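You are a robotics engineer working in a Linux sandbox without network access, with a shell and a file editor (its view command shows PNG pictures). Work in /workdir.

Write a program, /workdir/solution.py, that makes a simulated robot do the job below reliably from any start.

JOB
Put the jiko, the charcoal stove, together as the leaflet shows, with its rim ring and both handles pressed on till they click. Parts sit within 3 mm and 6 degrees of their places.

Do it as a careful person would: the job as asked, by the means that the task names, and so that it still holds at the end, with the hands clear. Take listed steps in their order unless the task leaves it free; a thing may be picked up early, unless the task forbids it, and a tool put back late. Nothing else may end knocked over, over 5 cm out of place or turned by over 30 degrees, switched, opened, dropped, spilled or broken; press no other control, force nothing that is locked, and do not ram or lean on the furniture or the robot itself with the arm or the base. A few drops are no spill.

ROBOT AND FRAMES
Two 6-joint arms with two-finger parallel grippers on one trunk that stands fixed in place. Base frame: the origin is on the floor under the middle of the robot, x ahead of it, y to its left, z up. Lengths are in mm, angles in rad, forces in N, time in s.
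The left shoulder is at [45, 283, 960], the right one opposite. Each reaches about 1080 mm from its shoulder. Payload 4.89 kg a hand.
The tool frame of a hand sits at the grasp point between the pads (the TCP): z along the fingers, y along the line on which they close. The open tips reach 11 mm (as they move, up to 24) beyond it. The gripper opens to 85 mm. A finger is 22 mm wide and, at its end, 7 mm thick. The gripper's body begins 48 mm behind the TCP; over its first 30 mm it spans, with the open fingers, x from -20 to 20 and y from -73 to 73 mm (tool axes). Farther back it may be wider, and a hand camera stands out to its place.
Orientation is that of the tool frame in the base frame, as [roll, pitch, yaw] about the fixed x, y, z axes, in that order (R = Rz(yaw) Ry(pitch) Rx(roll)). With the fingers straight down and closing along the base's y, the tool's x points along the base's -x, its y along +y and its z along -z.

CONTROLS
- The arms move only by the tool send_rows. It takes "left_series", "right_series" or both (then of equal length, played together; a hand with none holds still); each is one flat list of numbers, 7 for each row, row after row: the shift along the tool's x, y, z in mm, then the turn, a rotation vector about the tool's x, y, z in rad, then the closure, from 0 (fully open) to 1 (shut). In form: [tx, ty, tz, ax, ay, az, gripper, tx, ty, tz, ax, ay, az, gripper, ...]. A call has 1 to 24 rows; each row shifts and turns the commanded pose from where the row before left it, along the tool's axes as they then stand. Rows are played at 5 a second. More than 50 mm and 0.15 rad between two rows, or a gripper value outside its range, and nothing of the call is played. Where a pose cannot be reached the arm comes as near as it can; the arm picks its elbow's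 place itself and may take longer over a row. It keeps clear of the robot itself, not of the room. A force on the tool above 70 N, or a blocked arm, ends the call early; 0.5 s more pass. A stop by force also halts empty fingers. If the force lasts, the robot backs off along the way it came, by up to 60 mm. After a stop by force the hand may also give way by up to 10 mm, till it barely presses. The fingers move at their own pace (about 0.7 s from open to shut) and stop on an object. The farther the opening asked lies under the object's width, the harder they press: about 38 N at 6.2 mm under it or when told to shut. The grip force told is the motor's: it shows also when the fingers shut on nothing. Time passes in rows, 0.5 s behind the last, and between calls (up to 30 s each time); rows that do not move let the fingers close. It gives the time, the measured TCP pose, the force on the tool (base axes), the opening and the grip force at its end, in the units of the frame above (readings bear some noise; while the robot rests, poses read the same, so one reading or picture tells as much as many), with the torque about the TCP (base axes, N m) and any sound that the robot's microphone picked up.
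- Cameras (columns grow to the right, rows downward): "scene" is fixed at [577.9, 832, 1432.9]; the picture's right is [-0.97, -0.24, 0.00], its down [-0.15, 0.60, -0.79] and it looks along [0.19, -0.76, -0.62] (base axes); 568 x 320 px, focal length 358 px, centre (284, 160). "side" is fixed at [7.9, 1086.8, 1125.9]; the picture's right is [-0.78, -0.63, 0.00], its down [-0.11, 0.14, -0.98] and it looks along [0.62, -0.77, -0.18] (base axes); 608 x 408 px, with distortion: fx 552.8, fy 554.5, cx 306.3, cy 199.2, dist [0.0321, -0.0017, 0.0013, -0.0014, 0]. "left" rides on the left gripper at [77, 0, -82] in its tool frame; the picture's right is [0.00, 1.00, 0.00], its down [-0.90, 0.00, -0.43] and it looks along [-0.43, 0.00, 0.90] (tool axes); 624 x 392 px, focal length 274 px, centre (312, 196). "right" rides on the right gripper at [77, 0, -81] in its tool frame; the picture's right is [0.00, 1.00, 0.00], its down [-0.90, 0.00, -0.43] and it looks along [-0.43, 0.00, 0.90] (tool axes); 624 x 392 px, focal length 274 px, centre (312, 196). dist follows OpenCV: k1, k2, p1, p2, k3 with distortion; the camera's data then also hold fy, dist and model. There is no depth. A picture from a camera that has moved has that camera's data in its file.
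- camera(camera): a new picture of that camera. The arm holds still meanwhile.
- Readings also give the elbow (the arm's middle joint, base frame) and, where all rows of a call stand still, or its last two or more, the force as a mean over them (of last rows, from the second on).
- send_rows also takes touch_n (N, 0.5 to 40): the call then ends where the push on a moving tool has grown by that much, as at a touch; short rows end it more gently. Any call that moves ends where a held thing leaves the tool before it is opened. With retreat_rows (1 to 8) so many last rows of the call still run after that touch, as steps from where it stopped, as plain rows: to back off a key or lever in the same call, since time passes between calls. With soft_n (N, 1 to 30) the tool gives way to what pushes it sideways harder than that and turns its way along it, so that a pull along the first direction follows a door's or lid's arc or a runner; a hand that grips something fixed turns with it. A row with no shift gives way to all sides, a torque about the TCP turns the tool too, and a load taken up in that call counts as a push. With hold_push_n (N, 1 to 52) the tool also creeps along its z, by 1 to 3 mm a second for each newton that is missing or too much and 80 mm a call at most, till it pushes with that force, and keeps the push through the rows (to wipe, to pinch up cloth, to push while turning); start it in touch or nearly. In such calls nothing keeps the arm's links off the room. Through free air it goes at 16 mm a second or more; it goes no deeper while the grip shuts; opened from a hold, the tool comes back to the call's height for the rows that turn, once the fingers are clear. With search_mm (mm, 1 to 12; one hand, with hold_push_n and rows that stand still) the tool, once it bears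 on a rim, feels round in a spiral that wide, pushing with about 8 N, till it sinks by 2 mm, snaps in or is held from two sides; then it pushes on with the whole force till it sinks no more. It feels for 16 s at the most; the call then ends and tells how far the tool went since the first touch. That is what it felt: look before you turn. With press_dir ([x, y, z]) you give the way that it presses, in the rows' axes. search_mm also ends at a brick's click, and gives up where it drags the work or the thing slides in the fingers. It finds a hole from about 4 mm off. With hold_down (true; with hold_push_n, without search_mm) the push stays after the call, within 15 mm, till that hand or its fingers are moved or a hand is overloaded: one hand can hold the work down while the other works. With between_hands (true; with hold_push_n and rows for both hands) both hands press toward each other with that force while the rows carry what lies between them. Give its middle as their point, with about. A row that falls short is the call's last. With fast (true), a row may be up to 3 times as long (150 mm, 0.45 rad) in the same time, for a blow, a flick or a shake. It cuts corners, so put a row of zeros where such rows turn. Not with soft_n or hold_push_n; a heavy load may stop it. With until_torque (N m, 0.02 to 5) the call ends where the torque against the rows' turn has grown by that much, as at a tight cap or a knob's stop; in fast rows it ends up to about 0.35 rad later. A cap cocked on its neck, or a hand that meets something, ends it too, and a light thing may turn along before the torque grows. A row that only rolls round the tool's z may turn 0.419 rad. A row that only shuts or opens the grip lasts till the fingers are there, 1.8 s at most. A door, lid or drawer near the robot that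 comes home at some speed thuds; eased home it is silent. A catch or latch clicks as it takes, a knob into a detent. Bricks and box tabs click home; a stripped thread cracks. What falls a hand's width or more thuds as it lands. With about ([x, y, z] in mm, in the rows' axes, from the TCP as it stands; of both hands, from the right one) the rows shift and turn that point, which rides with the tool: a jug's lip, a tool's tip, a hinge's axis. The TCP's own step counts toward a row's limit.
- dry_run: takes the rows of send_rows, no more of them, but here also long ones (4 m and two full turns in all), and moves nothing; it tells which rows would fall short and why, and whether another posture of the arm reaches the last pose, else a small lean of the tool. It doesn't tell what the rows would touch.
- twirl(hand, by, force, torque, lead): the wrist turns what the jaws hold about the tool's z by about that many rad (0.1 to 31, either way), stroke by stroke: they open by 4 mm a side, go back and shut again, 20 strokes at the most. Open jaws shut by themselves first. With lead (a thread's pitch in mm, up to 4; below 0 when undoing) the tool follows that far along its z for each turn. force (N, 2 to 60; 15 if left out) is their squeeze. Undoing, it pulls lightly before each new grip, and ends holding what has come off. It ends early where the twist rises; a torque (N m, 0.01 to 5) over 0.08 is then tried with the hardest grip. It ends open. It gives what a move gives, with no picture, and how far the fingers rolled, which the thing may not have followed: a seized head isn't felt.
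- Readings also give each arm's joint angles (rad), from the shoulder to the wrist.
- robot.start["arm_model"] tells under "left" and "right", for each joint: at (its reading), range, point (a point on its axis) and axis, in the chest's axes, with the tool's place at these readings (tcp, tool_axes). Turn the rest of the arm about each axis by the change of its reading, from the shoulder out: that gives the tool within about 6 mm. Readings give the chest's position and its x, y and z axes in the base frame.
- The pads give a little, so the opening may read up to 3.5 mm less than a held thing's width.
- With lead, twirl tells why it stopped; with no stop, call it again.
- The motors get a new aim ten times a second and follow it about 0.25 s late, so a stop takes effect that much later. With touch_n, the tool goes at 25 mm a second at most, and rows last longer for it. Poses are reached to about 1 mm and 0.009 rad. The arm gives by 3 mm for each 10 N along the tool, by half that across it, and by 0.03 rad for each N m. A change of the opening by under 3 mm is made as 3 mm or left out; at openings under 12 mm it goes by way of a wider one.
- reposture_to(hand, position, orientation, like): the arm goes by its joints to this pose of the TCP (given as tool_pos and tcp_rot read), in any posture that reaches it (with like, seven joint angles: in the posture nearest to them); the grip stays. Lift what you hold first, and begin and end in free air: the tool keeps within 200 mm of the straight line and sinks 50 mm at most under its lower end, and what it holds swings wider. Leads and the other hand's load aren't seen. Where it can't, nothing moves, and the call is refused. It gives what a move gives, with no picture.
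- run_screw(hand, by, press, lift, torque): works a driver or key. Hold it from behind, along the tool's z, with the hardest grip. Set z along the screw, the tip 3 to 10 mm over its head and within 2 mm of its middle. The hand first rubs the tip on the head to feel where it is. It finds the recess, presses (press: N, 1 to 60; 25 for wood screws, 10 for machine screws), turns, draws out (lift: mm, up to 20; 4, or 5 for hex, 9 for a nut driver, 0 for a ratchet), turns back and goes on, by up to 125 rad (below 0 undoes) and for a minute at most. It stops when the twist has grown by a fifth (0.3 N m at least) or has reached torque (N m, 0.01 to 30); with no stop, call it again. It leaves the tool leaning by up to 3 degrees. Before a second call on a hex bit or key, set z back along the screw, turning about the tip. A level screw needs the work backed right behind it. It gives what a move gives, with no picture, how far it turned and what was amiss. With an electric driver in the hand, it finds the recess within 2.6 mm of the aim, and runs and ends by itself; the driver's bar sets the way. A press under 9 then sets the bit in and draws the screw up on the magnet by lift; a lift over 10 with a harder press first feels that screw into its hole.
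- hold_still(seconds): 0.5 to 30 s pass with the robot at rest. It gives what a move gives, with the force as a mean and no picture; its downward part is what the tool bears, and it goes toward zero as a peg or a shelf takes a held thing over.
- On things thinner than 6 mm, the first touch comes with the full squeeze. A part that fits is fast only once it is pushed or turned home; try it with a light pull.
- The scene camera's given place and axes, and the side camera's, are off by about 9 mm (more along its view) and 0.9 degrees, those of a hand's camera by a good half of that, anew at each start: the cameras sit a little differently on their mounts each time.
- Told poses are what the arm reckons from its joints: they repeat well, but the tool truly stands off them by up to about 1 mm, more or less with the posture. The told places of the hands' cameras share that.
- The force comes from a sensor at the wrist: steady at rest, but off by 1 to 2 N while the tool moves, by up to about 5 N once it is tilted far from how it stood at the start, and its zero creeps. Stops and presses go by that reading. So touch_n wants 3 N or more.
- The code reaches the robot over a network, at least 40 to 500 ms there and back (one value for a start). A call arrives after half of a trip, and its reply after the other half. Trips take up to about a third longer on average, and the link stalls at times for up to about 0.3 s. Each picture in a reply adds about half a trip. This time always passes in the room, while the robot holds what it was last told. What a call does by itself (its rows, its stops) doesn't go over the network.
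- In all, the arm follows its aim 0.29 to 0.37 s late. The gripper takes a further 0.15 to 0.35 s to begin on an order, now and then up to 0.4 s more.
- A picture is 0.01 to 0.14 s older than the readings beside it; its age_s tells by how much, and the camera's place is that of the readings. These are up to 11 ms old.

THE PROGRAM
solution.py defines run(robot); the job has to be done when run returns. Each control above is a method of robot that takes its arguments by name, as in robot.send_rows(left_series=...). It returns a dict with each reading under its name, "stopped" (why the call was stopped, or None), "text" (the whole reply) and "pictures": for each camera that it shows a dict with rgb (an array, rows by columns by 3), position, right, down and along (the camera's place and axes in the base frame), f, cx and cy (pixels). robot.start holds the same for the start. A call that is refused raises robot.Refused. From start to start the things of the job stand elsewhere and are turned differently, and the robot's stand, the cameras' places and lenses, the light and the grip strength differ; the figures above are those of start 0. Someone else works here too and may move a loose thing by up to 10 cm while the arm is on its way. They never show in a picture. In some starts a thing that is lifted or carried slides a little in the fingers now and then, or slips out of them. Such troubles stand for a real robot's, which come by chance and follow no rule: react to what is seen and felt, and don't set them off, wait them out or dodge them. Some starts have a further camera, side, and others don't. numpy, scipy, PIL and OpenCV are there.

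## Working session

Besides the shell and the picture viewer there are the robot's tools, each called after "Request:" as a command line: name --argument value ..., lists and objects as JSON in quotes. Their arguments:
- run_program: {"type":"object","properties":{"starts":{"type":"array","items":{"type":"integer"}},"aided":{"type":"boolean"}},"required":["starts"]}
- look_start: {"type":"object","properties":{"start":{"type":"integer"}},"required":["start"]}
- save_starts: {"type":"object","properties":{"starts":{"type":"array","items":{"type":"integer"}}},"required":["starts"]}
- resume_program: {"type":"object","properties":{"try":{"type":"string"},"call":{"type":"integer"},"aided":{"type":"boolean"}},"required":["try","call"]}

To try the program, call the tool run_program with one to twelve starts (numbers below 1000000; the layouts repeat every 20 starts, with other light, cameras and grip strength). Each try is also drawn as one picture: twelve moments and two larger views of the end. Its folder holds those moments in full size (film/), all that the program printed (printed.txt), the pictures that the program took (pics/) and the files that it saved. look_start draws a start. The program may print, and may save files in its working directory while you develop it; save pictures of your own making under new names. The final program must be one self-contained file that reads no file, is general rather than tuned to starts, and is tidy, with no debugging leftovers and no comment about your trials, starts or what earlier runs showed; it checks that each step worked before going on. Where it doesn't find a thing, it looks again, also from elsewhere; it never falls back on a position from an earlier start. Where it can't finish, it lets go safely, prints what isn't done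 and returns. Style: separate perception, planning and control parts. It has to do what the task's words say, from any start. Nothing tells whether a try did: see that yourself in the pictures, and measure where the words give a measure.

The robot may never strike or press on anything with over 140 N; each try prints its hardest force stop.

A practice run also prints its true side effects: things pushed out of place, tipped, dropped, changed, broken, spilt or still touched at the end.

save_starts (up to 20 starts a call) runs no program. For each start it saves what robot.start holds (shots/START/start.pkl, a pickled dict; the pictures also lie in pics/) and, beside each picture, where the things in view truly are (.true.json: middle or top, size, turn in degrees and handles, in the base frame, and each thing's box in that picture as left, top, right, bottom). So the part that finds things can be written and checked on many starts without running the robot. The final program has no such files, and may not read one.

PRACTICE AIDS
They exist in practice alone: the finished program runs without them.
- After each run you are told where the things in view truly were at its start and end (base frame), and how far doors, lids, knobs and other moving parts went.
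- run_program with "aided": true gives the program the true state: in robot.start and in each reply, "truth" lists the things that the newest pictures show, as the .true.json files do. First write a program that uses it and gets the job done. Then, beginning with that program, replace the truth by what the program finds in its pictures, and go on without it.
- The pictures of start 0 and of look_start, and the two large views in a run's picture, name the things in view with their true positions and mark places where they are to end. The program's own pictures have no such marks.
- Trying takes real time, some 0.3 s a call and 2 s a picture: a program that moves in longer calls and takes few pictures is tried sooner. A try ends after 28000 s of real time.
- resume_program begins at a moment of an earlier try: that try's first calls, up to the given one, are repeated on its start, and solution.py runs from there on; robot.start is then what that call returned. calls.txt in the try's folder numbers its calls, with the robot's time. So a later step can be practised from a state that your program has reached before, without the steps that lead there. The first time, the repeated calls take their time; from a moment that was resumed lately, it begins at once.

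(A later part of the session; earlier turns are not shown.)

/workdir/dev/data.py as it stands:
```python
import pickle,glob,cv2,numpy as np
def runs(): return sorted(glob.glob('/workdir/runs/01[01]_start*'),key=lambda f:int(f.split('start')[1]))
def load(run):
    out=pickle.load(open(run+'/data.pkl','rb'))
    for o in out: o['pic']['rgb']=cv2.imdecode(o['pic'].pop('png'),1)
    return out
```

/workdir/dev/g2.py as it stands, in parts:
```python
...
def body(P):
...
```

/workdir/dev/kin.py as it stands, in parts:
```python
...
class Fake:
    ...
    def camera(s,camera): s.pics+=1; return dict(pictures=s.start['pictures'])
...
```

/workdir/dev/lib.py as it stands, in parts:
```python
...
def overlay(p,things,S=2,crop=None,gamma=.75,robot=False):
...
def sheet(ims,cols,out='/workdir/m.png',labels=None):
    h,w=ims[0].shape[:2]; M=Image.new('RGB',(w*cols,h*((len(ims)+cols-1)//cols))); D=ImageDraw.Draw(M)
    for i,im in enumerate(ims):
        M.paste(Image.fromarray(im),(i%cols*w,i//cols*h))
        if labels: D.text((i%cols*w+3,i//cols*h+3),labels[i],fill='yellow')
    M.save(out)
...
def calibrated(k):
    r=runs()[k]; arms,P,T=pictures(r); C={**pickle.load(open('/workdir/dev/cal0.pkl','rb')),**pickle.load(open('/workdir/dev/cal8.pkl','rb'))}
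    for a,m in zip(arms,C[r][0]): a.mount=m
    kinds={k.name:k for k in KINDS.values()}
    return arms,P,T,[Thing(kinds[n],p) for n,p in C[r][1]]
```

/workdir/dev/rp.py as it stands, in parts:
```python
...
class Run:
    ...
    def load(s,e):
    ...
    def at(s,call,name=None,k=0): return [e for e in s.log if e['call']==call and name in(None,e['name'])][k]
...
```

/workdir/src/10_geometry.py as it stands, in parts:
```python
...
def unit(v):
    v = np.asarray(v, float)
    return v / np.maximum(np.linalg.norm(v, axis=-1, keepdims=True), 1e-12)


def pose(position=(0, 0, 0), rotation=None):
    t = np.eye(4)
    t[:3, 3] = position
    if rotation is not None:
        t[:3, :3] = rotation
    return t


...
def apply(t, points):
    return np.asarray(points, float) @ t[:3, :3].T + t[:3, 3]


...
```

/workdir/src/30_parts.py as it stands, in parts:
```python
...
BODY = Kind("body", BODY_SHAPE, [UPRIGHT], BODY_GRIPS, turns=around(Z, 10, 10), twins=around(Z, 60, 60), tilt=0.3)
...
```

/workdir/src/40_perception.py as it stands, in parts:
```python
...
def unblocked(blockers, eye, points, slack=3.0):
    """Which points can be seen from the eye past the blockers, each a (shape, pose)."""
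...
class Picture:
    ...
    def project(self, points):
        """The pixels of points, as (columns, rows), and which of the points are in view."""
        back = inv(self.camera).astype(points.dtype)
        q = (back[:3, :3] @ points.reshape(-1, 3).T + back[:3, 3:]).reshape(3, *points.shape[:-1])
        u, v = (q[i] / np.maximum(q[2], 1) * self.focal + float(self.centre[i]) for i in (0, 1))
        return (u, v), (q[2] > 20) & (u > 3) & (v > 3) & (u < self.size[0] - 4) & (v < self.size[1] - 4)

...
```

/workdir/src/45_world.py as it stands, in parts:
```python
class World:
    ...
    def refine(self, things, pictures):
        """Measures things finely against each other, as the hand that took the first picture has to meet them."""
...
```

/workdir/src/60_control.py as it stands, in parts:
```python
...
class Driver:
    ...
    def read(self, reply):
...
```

```bash
cd /workdir; cat runs/014_start13/printed.txt | cut -c1-220 | head -60; cat runs/014_start1/calls.txt | head -5
```

```text
[  2     0s cpu   0]   read_scene 
[  2     0s cpu   0]   survey 
[ 26    54s cpu   3]     found body       1697/0.83 err [ 0.4 -0.4 -9. ] yaw -1 tilt 0/0
[ 26    54s cpu   4]     found clay liner 968/0.88 err [-0.4 -0.8 -2.7] yaw 0 tilt 0/0
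[ 26    54s cpu   4]     found grate      315/0.94 err [-1.4 -0.3 -7.4] yaw 0 tilt 5/5
[ 26    54s cpu   5]     found rim ring   769/0.93 err [-0.1  0.1 -2.2] yaw 0 tilt 0/0
[ 26    54s cpu   7]     found liner board 712/0.93 err [-0.3 -1.  -2.1] yaw -0 tilt 0/0
[ 26    54s cpu   7]     found rim board  932/0.96 err [-0.1 -0.  -1.6] yaw 0 tilt 0/0
[ 26    54s cpu   9]     found ash pan    428/0.88 err [ 0.3 -0.7 -0.3] yaw 0 tilt 1/0
[ 26    54s cpu  13]     found pot rest   81/0.64 err [-1.  -0.3 -2.3] yaw 0 tilt 2/1
[ 26    54s cpu  13]     found pot rest   78/0.57 err [-0.3 -0.1 -1.8] yaw 1 tilt 2/1
[ 26    54s cpu  13]     found handle     95/0.80 err [-0.3  2.7  0.3] yaw 0 tilt 8/0
[ 26    54s cpu  13]     found handle     93/0.76 err [ 0.4 -0.   0.1] yaw 180 tilt 55/55
[ 26    54s cpu  13]   stand_body ========
[ 26    54s cpu  13]   close_in body w3 pt[-86.2 -15.2 107.8] l [855.8  68.7 859.9] lean 21 slack 0.60 | w3 pt[ 86.2  15.2 107.8] r [ 857.5 -116.1  859.9] lean 21 slack 0.65
[ 31    78s cpu  13]     see body       -620/0.03 -429/0.05 moved 0.0mm 0.0d err [-75.5  19.1  -0.3] yaw 2 tilt 0/0
[ 31    78s cpu  13]   SETBACK the body has been moved
[ 31    78s cpu  13]   stand_body ========
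[ 31    78s cpu  14]   close_in body w3 pt[-86.2 -15.2 107.8] l [855.8  68.7 859.9] lean 21 slack 0.60 | w3 pt[ 86.2  15.2 107.8] r [ 857.5 -116.1  859.9] lean 21 slack 0.65
[ 35    83s cpu  14]     see body       -613/0.02 -486/0.05 moved 0.0mm 0.0d err [-75.5  19.1  -0.3] yaw 2 tilt 0/0
[ 35    83s cpu  14]   SETBACK the body has been moved
[ 35    83s cpu  14]   stand_body ========
[ 35    83s cpu  14]   close_in body w3 pt[-86.2 -15.2 107.8] l [855.8  68.7 859.9] lean 21 slack 0.60 | w3 pt[ 86.2  15.2 107.8] r [ 857.5 -116.1  859.9] lean 21 slack 0.65
[ 39    88s cpu  14]     see body       -615/0.03 -482/0.05 moved 0.0mm 0.0d err [-75.5  19.1  -0.3] yaw 2 tilt 0/0
[ 39    88s cpu  14]   SETBACK the body has been moved
[ 39    88s cpu  14]   stand_body ========
[ 39    88s cpu  14]   close_in body w3 pt[-86.2 -15.2 107.8] l [855.8  68.7 859.9] lean 21 slack 0.60 | w3 pt[ 86.2  15.2 107.8] r [ 857.5 -116.1  859.9] lean 21 slack 0.65
[ 43    93s cpu  14]     see body       -619/0.02 -490/0.06 moved 0.0mm 0.0d err [-75.5  19.1  -0.3] yaw 2 tilt 0/0
[ 43    93s cpu  14]   SETBACK the body has been moved
[ 43    93s cpu  14]   stand_body ========
[ 43    93s cpu  14]   close_in body w3 pt[-86.2 -15.2 107.8] l [855.8  68.7 859.9] lean 21 slack 0.60 | w3 pt[ 86.2  15.2 107.8] r [ 857.5 -116.1  859.9] lean 21 slack 0.65
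[ 47    98s cpu  15]     see body       -611/0.02 -489/0.06 moved 0.0mm 0.0d err [-75.5  19.1  -0.3] yaw 2 tilt 0/0
[ 47    98s cpu  15]   SETBACK the body has been moved
[ 47    98s cpu  15]   stand_body ========
[ 47    98s cpu  15]   close_in body w3 pt[-86.2 -15.2 107.8] l [855.8  68.7 859.9] lean 21 slack 0.60 | w3 pt[ 86.2  15.2 107.8] r [ 857.5 -116.1  859.9] lean 21 slack 0.65
[ 51   102s cpu  15]     see body       -632/0.02 -478/0.07 moved 0.0mm 0.0d err [-75.5  19.1  -0.3] yaw 2 tilt 0/0
[ 51   102s cpu  15]   SETBACK the body has been moved
[ 51   102s cpu  15]   stand_body ========
[ 51   102s cpu  15]   close_in body w3 pt[-86.2 -15.2 107.8] l [855.8  68.7 859.9] lean 21 slack 0.60 | w3 pt[ 86.2  15.2 107.8] r [ 857.5 -116.1  859.9] lean 21 slack 0.65
[ 55   107s cpu  15]     see body       -623/0.02 -496/0.06 moved 0.0mm 0.0d err [-75.5  19.1  -0.3] yaw 2 tilt 0/0
[ 55   107s cpu  15]   SETBACK the body has been moved
[ 55   107s cpu  15]   stand_body ========
[ 55   107s cpu  15]   close_in body w3 pt[-86.2 -15.2 107.8] l [855.8  68.7 859.9] lean 21 slack 0.60 | w3 pt[ 86.2  15.2 107.8] r [ 857.5 -116.1  859.9] lean 21 slack 0.65
[ 59   112s cpu  15]     see body       -621/0.02 -433/0.06 moved 0.0mm 0.0d err [-75.5  19.1  -0.3] yaw 2 tilt 0/0
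[ 59   112s cpu  15]   SETBACK the body has been moved
[ 59   112s cpu  15]   stand_body ========
[ 59   112s cpu  15]   close_in body w3 pt[-86.2 -15.2 107.8] l [855.8  68.7 859.9] lean 21 slack 0.60 | w3 pt[ 86.2  15.2 107.8] r [ 857.5 -116.1  859.9] lean 21 slack 0.65
[ 63   117s cpu  16]     see body       -622/0.02 -398/0.06 moved 0.0mm 0.0d err [-75.5  19.1  -0.3] yaw 2 tilt 0/0
[ 63   117s cpu  16]   SETBACK the body has been moved
[ 63   117s cpu  16]   stand_body ========
[ 63   117s cpu  16]   close_in body w3 pt[-86.2 -15.2 107.8] l [855.8  68.7 859.9] lean 21 slack 0.60 | w3 pt[ 86.2  15.2 107.8] r [ 857.5 -116.1  859.9] lean 21 slack 0.65
[ 67   122s cpu  16]     see body       -612/0.02 -393/0.07 moved 0.0mm 0.0d err [-75.5  19.1  -0.3] yaw 2 tilt 0/0
[ 67   122s cpu  16]   SETBACK the body has been moved
Not done: standing the body within reach, fitting the ash pan, fitting the clay liner, fitting the grate, fitting the rim ring, fitting the pot rest, fitting the pot rest, fitting the pot rest, fitting the handle, fittin
[ 69   132s cpu  16] END rss 184
1 0.1 s camera
2 0.3 s camera
3 3.0 s send_rows
4 3.1 s camera
5 6.6 s send_rows
```

```bash
cd /workdir; cat dev/lib.py | head -40; ls runs/014_start1/pics | sed -n 1,40p | tr '\n' ' '; ls runs/014_start1/pics | wc -l; python - <<'E'
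import pickle
d=pickle.load(open('runs/014_start1/log.pkl','rb'))
for p in d['pics']:
    for t in p['truth']:
        if t['name']=='ash pan' and p['call']>60 and p['call']<130: print(p['call'],p['n'],p['side'],t)
E
```

```text
import pickle,sys,time,os
for f in '00_header 10_geometry 20_robot_model 30_parts 40_perception 45_world 50_planning'.split(): exec(open(f'/workdir/src/{f}.py').read())
exec(open('/workdir/dev/data.py').read())
from PIL import Image,ImageDraw
np.set_printoptions(precision=2,suppress=True,linewidth=200)
KINDS={'jiko body':BODY,'ash pan':PAN,'clay liner':LINER,'iron grate':GRATE,'rim ring':RING,'pot rest':REST,'wooden handle':HANDLE,'liner board':BOARDS[0],'rim board':BOARDS[1]}
MID={'jiko body':(0,6.9,59),'ash pan':(0,51.5,19),'wooden handle':(0,0,-21)}
def mid(n): return np.array(MID.get(n,KINDS[n].shape.middle))
def true_pose(t): return shift(*t['centre'])@turn(Z,t['yaw'])@shift(*-mid(t['name']))
def pictures(run):
    d=load(run); arms=[Arm('left'),Arm('right')]; P=[]
    for o in d:
        for a,(p,w,m) in zip(arms,o['arms']): a.pose,a.width,a.mount=p,w,m
        p=Picture(o['pic'],arms[o['side']=='right'],arms); p.name=o['name']; p.truth=o['truth']; P.append(p)
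    for a in arms: a.table_colour=table_colour([p for p in P if p.arm is a and p.name=='survey'],740)
    truth={(t['name'],tuple(t['centre'])):t for p in P for t in p.truth if t['name'] in KINDS}
    return arms,P,list(truth.values())
def overlay(p,things,S=2,crop=None,gamma=.75,robot=False):
    im=cv2.resize((255*(p.rgb/255)**gamma).astype(np.uint8),None,fx=S,fy=S,interpolation=cv2.INTER_CUBIC)
    allb=[(t.kind.shape,t.pose) for t in things]
    for sh,W in allb+(p.robot if robot else []):
        eye=p.camera[:3,3]; q=apply(W,sh.edges(apply(inv(W),eye),1.2/S)[0]); uv,ok=p.project(q); uv=np.stack(uv,-1)
        ok[ok]=unblocked(allb+p.robot,eye,q[ok],.6); uv=((uv[ok]+.5)*S).astype(int); im[uv[:,1],uv[:,0]]=(255,0,255)
    if crop is not None:
        c,(w,h)=crop; u,v=(np.array(p.project(np.array([c],float))[0])[:,0]*S).astype(int); u=int(np.clip(u-w//2,0,im.shape[1]-w)); v=int(np.clip(v-h//2,0,im.shape[0]-h)); im=im[v:v+h,u:u+w]
    return im
def sheet(ims,cols,out='/workdir/m.png',labels=None):
    h,w=ims[0].shape[:2]; M=Image.new('RGB',(w*cols,h*((len(ims)+cols-1)//cols))); D=ImageDraw.Draw(M)
    for i,im in enumerate(ims):
        M.paste(Image.fromarray(im),(i%cols*w,i//cols*h))
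        if labels: D.text((i%cols*w+3,i//cols*h+3),labels[i],fill='yellow')
    M.save(out)
PAL=np.array([(0,120,160),(230,220,60),(255,130,0),(220,0,0),(0,200,0),(255,255,255),(70,0,120)])
def tintmap(p): return (np.einsum('khw,kc->hwc',p.tints/255,PAL)).astype(np.uint8)
def calibrated(k):
    r=runs()[k]; arms,P,T=pictures(r); C={**pickle.load(open('/workdir/dev/cal0.pkl','rb')),**pickle.load(open('/workdir/dev/cal8.pkl','rb'))}
    for a,m in zip(arms,C[r][0]): a.mount=m
    kinds={k.name:k for k in KINDS.values()}
    return arms,P,T,[Thing(kinds[n],p) for n,p in C[r][1]]
000_left.json 000_left.png 000_right.json 000_right.png 000_scene.json 000_scene.png 000_side.json 000_side.png 001_left.json 001_left.png 002_right.json 002_right.png 004_left.json 004_left.png 007_left.json 007_left.png 009_left.json 009_left.png 012_left.json 012_left.png 014_left.json 014_left.png 017_left.json 017_left.png 019_right.json 019_right.png 022_right.json 022_right.png 024_right.json 024_right.png 027_right.json 027_right.png 029_right.json 029_right.png 032_right.json 032_right.png 035_right.json 035_right.png 037_right.json 037_right.png 268
61 26 right {'name': 'ash pan', 'centre': [572.0, 69.0, 765.0], 'size': [66.0, 167.0, 38.0], 'yaw': -97.0, 'tilt': 1, 'foot_top_z': [744.0, 785.0]}
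62 27 left {'name': 'ash pan', 'centre': [572.0, 69.0, 765.0], 'size': [66.0, 167.0, 38.0], 'yaw': -97.0, 'tilt': 1, 'foot_top_z': [744.0, 785.0]}
64 28 left {'name': 'ash pan', 'centre': [572.0, 69.0, 765.0], 'size': [66.0, 167.0, 38.0], 'yaw': -97.0, 'tilt': 1, 'foot_top_z': [744.0, 785.0]}
76 29 left {'name': 'ash pan', 'centre': [717.0, 50.0, 765.0], 'size': [66.0, 167.0, 38.0], 'yaw': -97.0, 'tilt': 0, 'foot_top_z': [746.0, 784.0]}
77 30 right {'name': 'ash pan', 'centre': [717.0, 50.0, 765.0], 'size': [66.0, 167.0, 38.0], 'yaw': -97.0, 'tilt': 0, 'foot_top_z': [746.0, 784.0]}
79 31 right {'name': 'ash pan', 'centre': [717.0, 50.0, 765.0], 'size': [66.0, 167.0, 38.0], 'yaw': -97.0, 'tilt': 0, 'foot_top_z': [746.0, 784.0]}
81 32 right {'name': 'ash pan', 'centre': [717.0, 50.0, 765.0], 'size': [66.0, 167.0, 38.0], 'yaw': -97.0, 'tilt': 0, 'foot_top_z': [746.0, 784.0]}
83 33 right {'name': 'ash pan', 'centre': [717.0, 50.0, 765.0], 'size': [66.0, 167.0, 38.0], 'yaw': -97.0, 'tilt': 0, 'foot_top_z': [746.0, 784.0]}
90 34 right {'name': 'ash pan', 'centre': [717.0, 50.0, 765.0], 'size': [66.0, 167.0, 38.0], 'yaw': -97.0, 'tilt': 0, 'foot_top_z': [746.0, 784.0]}
94 35 right {'name': 'ash pan', 'centre': [717.0, 50.0, 765.0], 'size': [66.0, 167.0, 38.0], 'yaw': -97.0, 'tilt': 0, 'foot_top_z': [746.0, 784.0]}
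95 36 left {'name': 'ash pan', 'centre': [717.0, 50.0, 765.0], 'size': [66.0, 167.0, 38.0], 'yaw': -97.0, 'tilt': 0, 'foot_top_z': [746.0, 784.0]}
99 37 right {'name': 'ash pan', 'centre': [717.0, 50.0, 765.0], 'size': [66.0, 167.0, 38.0], 'yaw': -97.0, 'tilt': 0, 'foot_top_z': [746.0, 784.0]}
100 38 left {'name': 'ash pan', 'centre': [717.0, 50.0, 765.0], 'size': [66.0, 167.0, 38.0], 'yaw': -97.0, 'tilt': 0, 'foot_top_z': [746.0, 784.0]}
102 39 left {'name': 'ash pan', 'centre': [717.0, 50.0, 765.0], 'size': [66.0, 167.0, 38.0], 'yaw': -97.0, 'tilt': 0, 'foot_top_z': [746.0, 784.0]}
108 40 left {'name': 'ash pan', 'centre': [717.0, 50.0, 765.0], 'size': [66.0, 167.0, 38.0], 'yaw': -97.0, 'tilt': 0, 'foot_top_z': [746.0, 784.0]}
109 41 right {'name': 'ash pan', 'centre': [717.0, 50.0, 765.0], 'size': [66.0, 167.0, 38.0], 'yaw': -97.0, 'tilt': 0, 'foot_top_z': [746.0, 784.0]}
111 42 right {'name': 'ash pan', 'centre': [717.0, 50.0, 765.0], 'size': [66.0, 167.0, 38.0], 'yaw': -97.0, 'tilt': 0, 'foot_top_z': [746.0, 784.0]}
113 43 right {'name': 'ash pan', 'centre': [717.0, 50.0, 765.0], 'size': [66.0, 167.0, 38.0], 'yaw': -97.0, 'tilt': 0, 'foot_top_z': [746.0, 784.0]}
115 44 right {'name': 'ash pan', 'centre': [717.0, 50.0, 765.0], 'size': [66.0, 167.0, 38.0], 'yaw': -97.0, 'tilt': 0, 'foot_top_z': [746.0, 784.0]}
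120 45 right {'name': 'ash pan', 'centre': [717.0, 50.0, 765.0], 'size': [66.0, 167.0, 38.0], 'yaw': -97.0, 'tilt': 0, 'foot_top_z': [746.0, 784.0]}
124 46 right {'name': 'ash pan', 'centre': [717.0, 50.0, 765.0], 'size': [66.0, 167.0, 38.0], 'yaw': -97.0, 'tilt': 0, 'foot_top_z': [746.0, 784.0]}
125 47 left {'name': 'ash pan', 'centre': [717.0, 50.0, 765.0], 'size': [66.0, 167.0, 38.0], 'yaw': -97.0, 'tilt': 0, 'foot_top_z': [746.0, 784.0]}
```

```bash
cd /workdir; cat > dev/x2.py <<'E'
exec(open('/workdir/dev/rp.py').read())
r=Run('014_start1'); ims=[]
for call in (57,64,77):
    e=r.at(call,'refine'); w,a,ps=r.load(e); w.refine(*a)
    c=apply(w.body.pose,(0,-105,15))
    for p in ps:
        if p.project(c[None])[1][0]:
            ims.append(overlay(p,[],4,(c,(520,400)),.6)); ims.append(overlay(p,[w.body,a[0][0]],4,(c,(520,400)),.6))
print(len(ims)); sheet(ims[:12],4)
E
python dev/x2.py
```

```text
10
```

View /workdir/m.png

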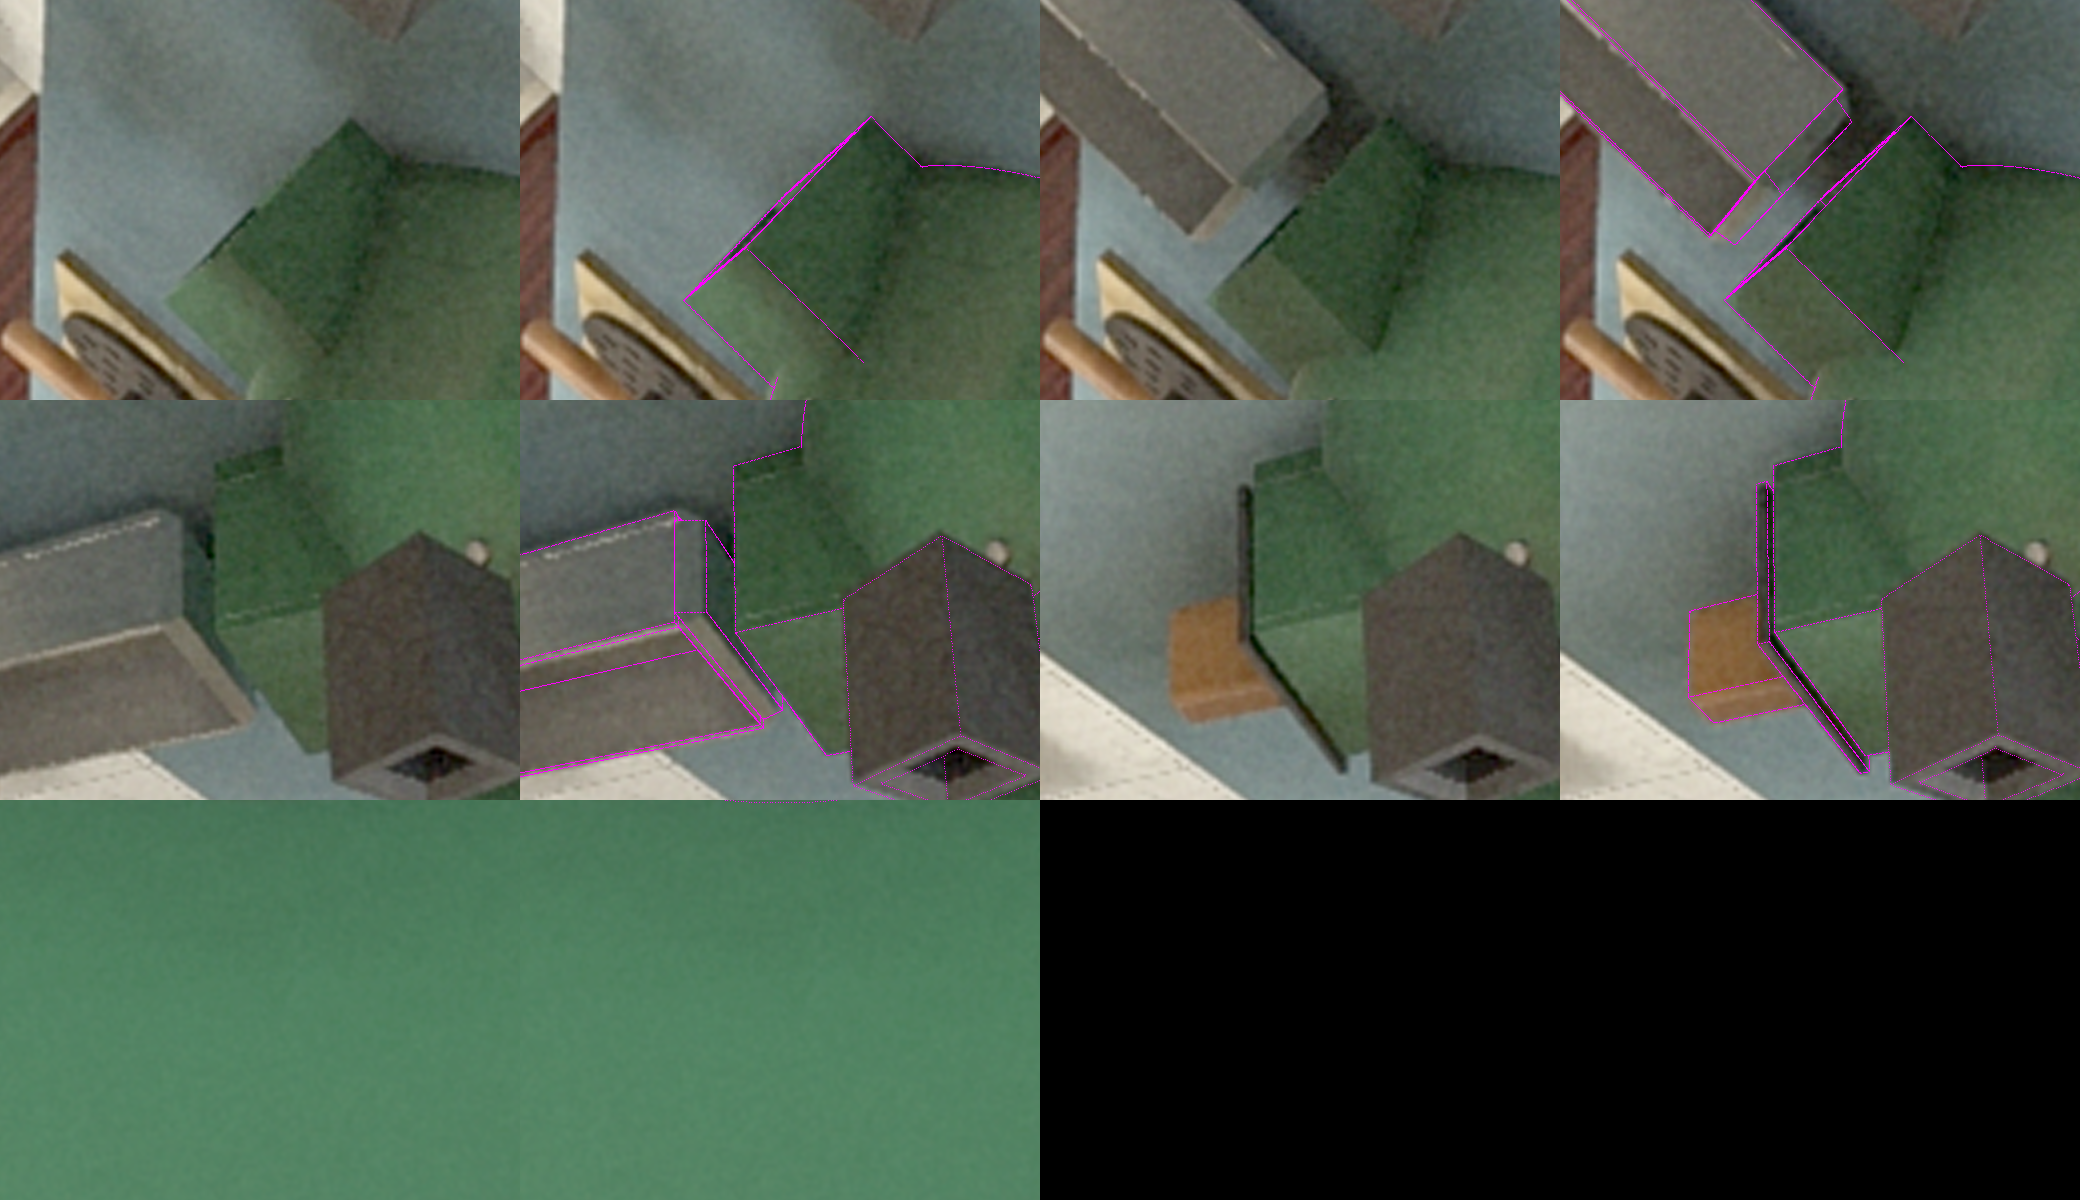

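```bash
cd /workdir; grep -n "ash pan" runs/00[3-9]*/printed.txt runs/012*/printed.txt runs/013*/printed.txt | cut -c1-200 | tail -20; cat > dev/x2.py <<'E'
exec(open('/workdir/dev/lib.py').read())
c=[]
for k in range(20):
    try: arms,P,T,things=calibrated(k)
    except Exception as e: continue
    b=[t for t in things if t.kind is BODY][0]
    m=apply(b.pose,(0,-105,15))
    for i,p in enumerate(P):
        if p.project(m[None])[1][0]:
            d=p.camera[:3,3]-m; dl=b.pose[:3,:3].T@unit(d)
            if unblocked(p.robot+[(t.kind.shape,t.pose) for t in things if t is not b],p.camera[:3,3],m[None])[0]:
                c.append((-dl[1]/np.linalg.norm(d),k,i,overlay(p,[],6,(m,(480,400)),.5),overlay(p,[b],6,(m,(480,400)),.5)))
c.sort(key=lambda x:-x[0]); print([(round(1/x[0]),x[1],x[2]) for x in c[:6]])
sheet([im for x in c[:6] for im in x[3:]],4)
E
python dev/x2.py
```

```text
runs/012_start5/printed.txt:68:[150   327s cpu  35]   fill ======== ash pan 0
runs/012_start5/printed.txt:69:[154   334s cpu  37]     see ash pan    305/0.67 282/0.62 moved 0.3mm 0.3d err [-1.9  0.3 -7.1] yaw -180 tilt 180/0
runs/012_start5/printed.txt:70:[154   334s cpu  37]   SETBACK no grip reaches the ash pan
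runs/012_start5/printed.txt:71:Not done: fitting the ash pan, fitting the clay liner, fitting the grate, fitting the rim ring, fitting the pot rest, fitting the pot rest, fitting the pot rest, fitting
runs/013_start13/printed.txt:2:[  2   143s cpu   1]   fill ======== ash pan 0
runs/013_start13/printed.txt:3:[ 10   170s cpu   2] view (75, 60) short 146.2 [518.7   1.8 778.9] [ 0.   1.  -1.7] [('jiko body', [801.0, 0.0, 799.0], -90.0, 0), ('ash pan', [595.0, 2.0, 764.0], -90.0
runs/013_start13/printed.txt:4:[ 12   176s cpu   3] view (20,) short 146.1 [518.8   1.9 778.9] [ 0.   1.2 -1.6] [('jiko body', [801.0, 0.0, 799.0], -90.0, 0), ('ash pan', [595.0, 2.0, 764.0], -90.0, 1
runs/013_start13/printed.txt:5:[ 14   183s cpu   3] view (45,) short 146.1 [518.8   1.8 778.9] [ 0.3  1.2 -1.6] [('jiko body', [801.0, 0.0, 799.0], -90.0, 0), ('ash pan', [595.0, 2.0, 764.0], -90.0, 1
runs/013_start13/printed.txt:6:[ 14   183s cpu   4]     fine ash pan   moved 1.4mm 1.2d err [-1.4 -0.3 -0.1] yaw -0 tilt 1/1 
runs/013_start13/printed.txt:8:[ 20   194s cpu   5] before 0 0 short 139.7 [525.1   1.2 783.2] [ 0.2  0.5 -1.4] [('jiko body', [801.0, 0.0, 799.0], -90.0, 0), ('ash pan', [601.0, 2.0, 766.0], -90.0, 0
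runs/013_start13/printed.txt:32:[ 22   208s cpu   5] after search short 59.9 [604.9   0.  783.8] [-0.2  0.4 -1.8] [('jiko body', [801.0, 0.0, 799.0], -90.0, 0), ('ash pan', [681.0, 0.0, 766.0], -90.0,
runs/013_start13/printed.txt:33:[ 27   217s cpu   5] before 3 0 short 140.9 [523.9  -1.8 783.1] [ 0.   0.3 -1.3] [('jiko body', [801.0, 0.0, 799.0], -90.0, 0), ('ash pan', [600.0, -1.0, 766.0], -90.0,
runs/013_start13/printed.txt:58:[ 29   229s cpu   5] after search short 61.0 [603.8  -1.2 783.1] [-0.5  0.6 -1.2] [('jiko body', [801.0, 0.0, 799.0], -90.0, 0), ('ash pan', [680.0, 0.0, 766.0], -89.0,
runs/013_start13/printed.txt:59:[ 35   240s cpu   5] before -3 0 short 140.4 [524.4   4.1 782. ] [-0.1  0.3 -1.7] [('jiko body', [801.0, 0.0, 799.0], -90.0, 0), ('ash pan', [600.0, 4.0, 765.0], -90.0,
runs/013_start13/printed.txt:83:[ 37   253s cpu   5] after search short 61.1 [603.7   3.4 781.6] [-1.4 -1.9 -0.9] [('jiko body', [801.0, 0.0, 799.0], -90.0, 0), ('ash pan', [680.0, 2.0, 765.0], -91.0,
runs/013_start13/printed.txt:84:[ 42   262s cpu   5] before 0 -5 short 140.7 [524.1   1.1 778. ] [ 0.2  0.  -1.6] [('jiko body', [801.0, 0.0, 799.0], -90.0, 0), ('ash pan', [600.0, 1.0, 761.0], -90.0,
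runs/013_start13/printed.txt:109:[ 44   282s cpu   5] after search short 134.2 [530.5  -2.8 776.2] [-8.8 -2.6  1.9] [('jiko body', [801.0, 0.0, 799.0], -90.0, 0), ('ash pan', [606.0, -3.0, 759.0], -91
runs/013_start13/printed.txt:133:[ 46   284s cpu   5] after soft short 131.1 [533.7  -2.1 775.8] [-0.1  0.3 -0.7] [('jiko body', [807.0, 0.0, 799.0], -91.0, 0), ('ash pan', [608.0, -2.0, 759.0], -91.0
runs/013_start13/printed.txt:157:[ 48   288s cpu   5] after push short 127.7 [537.1  -2.1 776. ] [-6.9  0.2  0.4] [('jiko body', [807.0, 0.0, 799.0], -91.0, 0), ('ash pan', [612.0, -2.0, 759.0], -91.0
runs/013_start13/printed.txt:159:[ 52   297s cpu   5] free short 140.8 [524.   -2.5 834.2] [ 0.   0.1 -1.2] [('jiko body', [807.0, 0.0, 799.0], -91.0, 0), ('ash pan', [612.0, -2.0, 759.0], -91.0, 0)]bash:  5208 Killed                     python dev/x2.py
```

View /workdir/m.png

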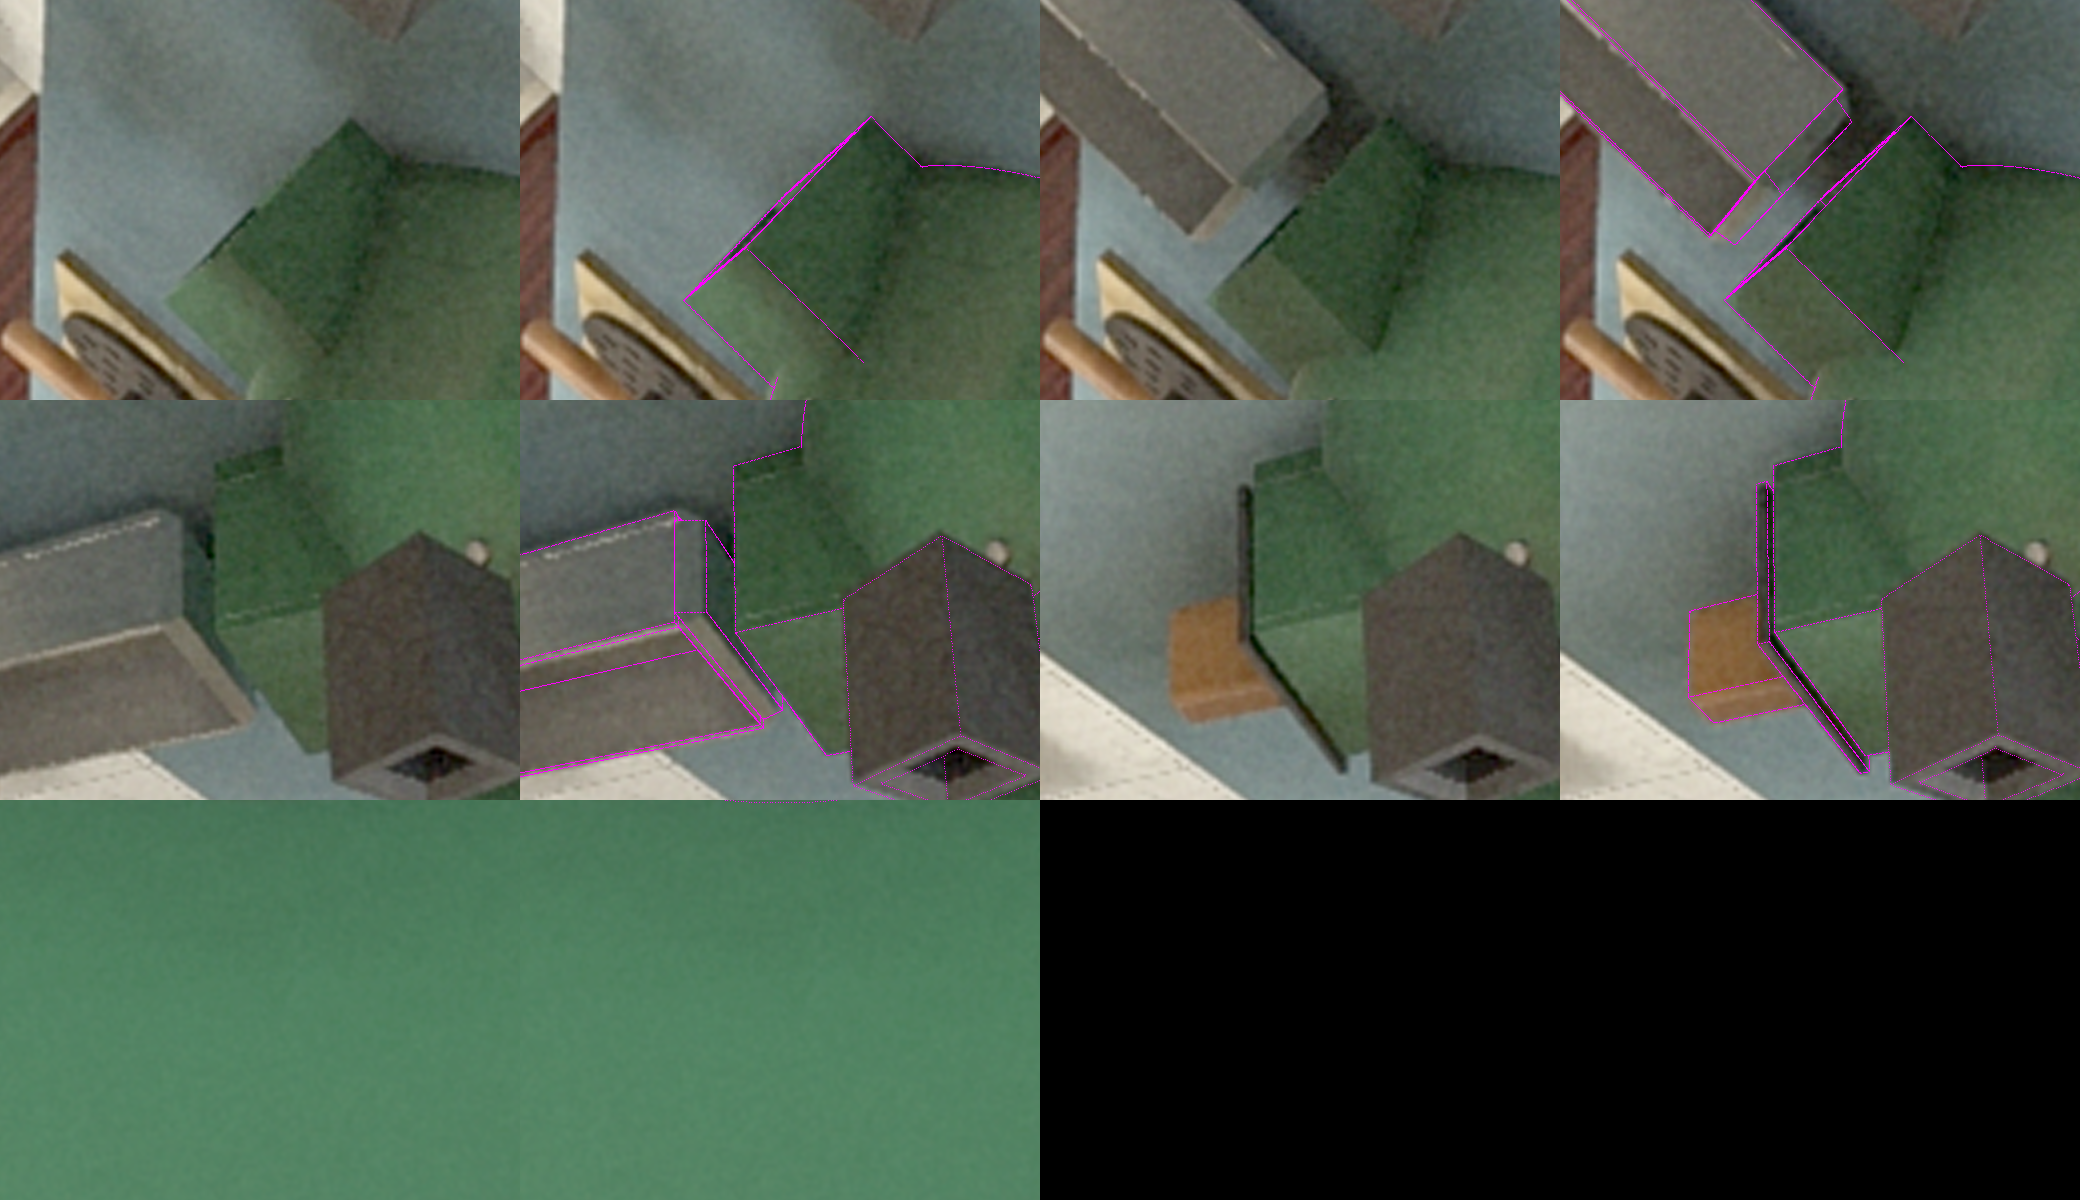

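```bash
cd /workdir; cat > dev/x2.py <<'E'
exec(open('/workdir/dev/lib.py').read())
c=[]
for k in range(20):
    try: arms,P,T,things=calibrated(k)
    except Exception as e: continue
    b=[t for t in things if t.kind is BODY][0]
    m=apply(b.pose,(0,-105,15))
    for i,p in enumerate(P):
        if p.project(m[None])[1][0]:
            d=p.camera[:3,3]-m; dl=b.pose[:3,:3].T@unit(d)
            if unblocked(p.robot+[(t.kind.shape,t.pose) for t in things if t is not b],p.camera[:3,3],m[None])[0]:
                c.append((-dl[1]/np.linalg.norm(d),k,i,p,b,m))
    c.sort(key=lambda x:-x[0]); c=c[:4]
print([(round(1/x[0]),x[1],x[2]) for x in c[:6]])
sheet([overlay(p,t,6,(m,(400,340)),.5).copy() for _,_,_,p,b,m in c for t in ([],[b])],4)
E
python dev/x2.py
```

```text
[(556, 7, 17), (706, 6, 17), (816, 13, 24), (837, 10, 4)]
```

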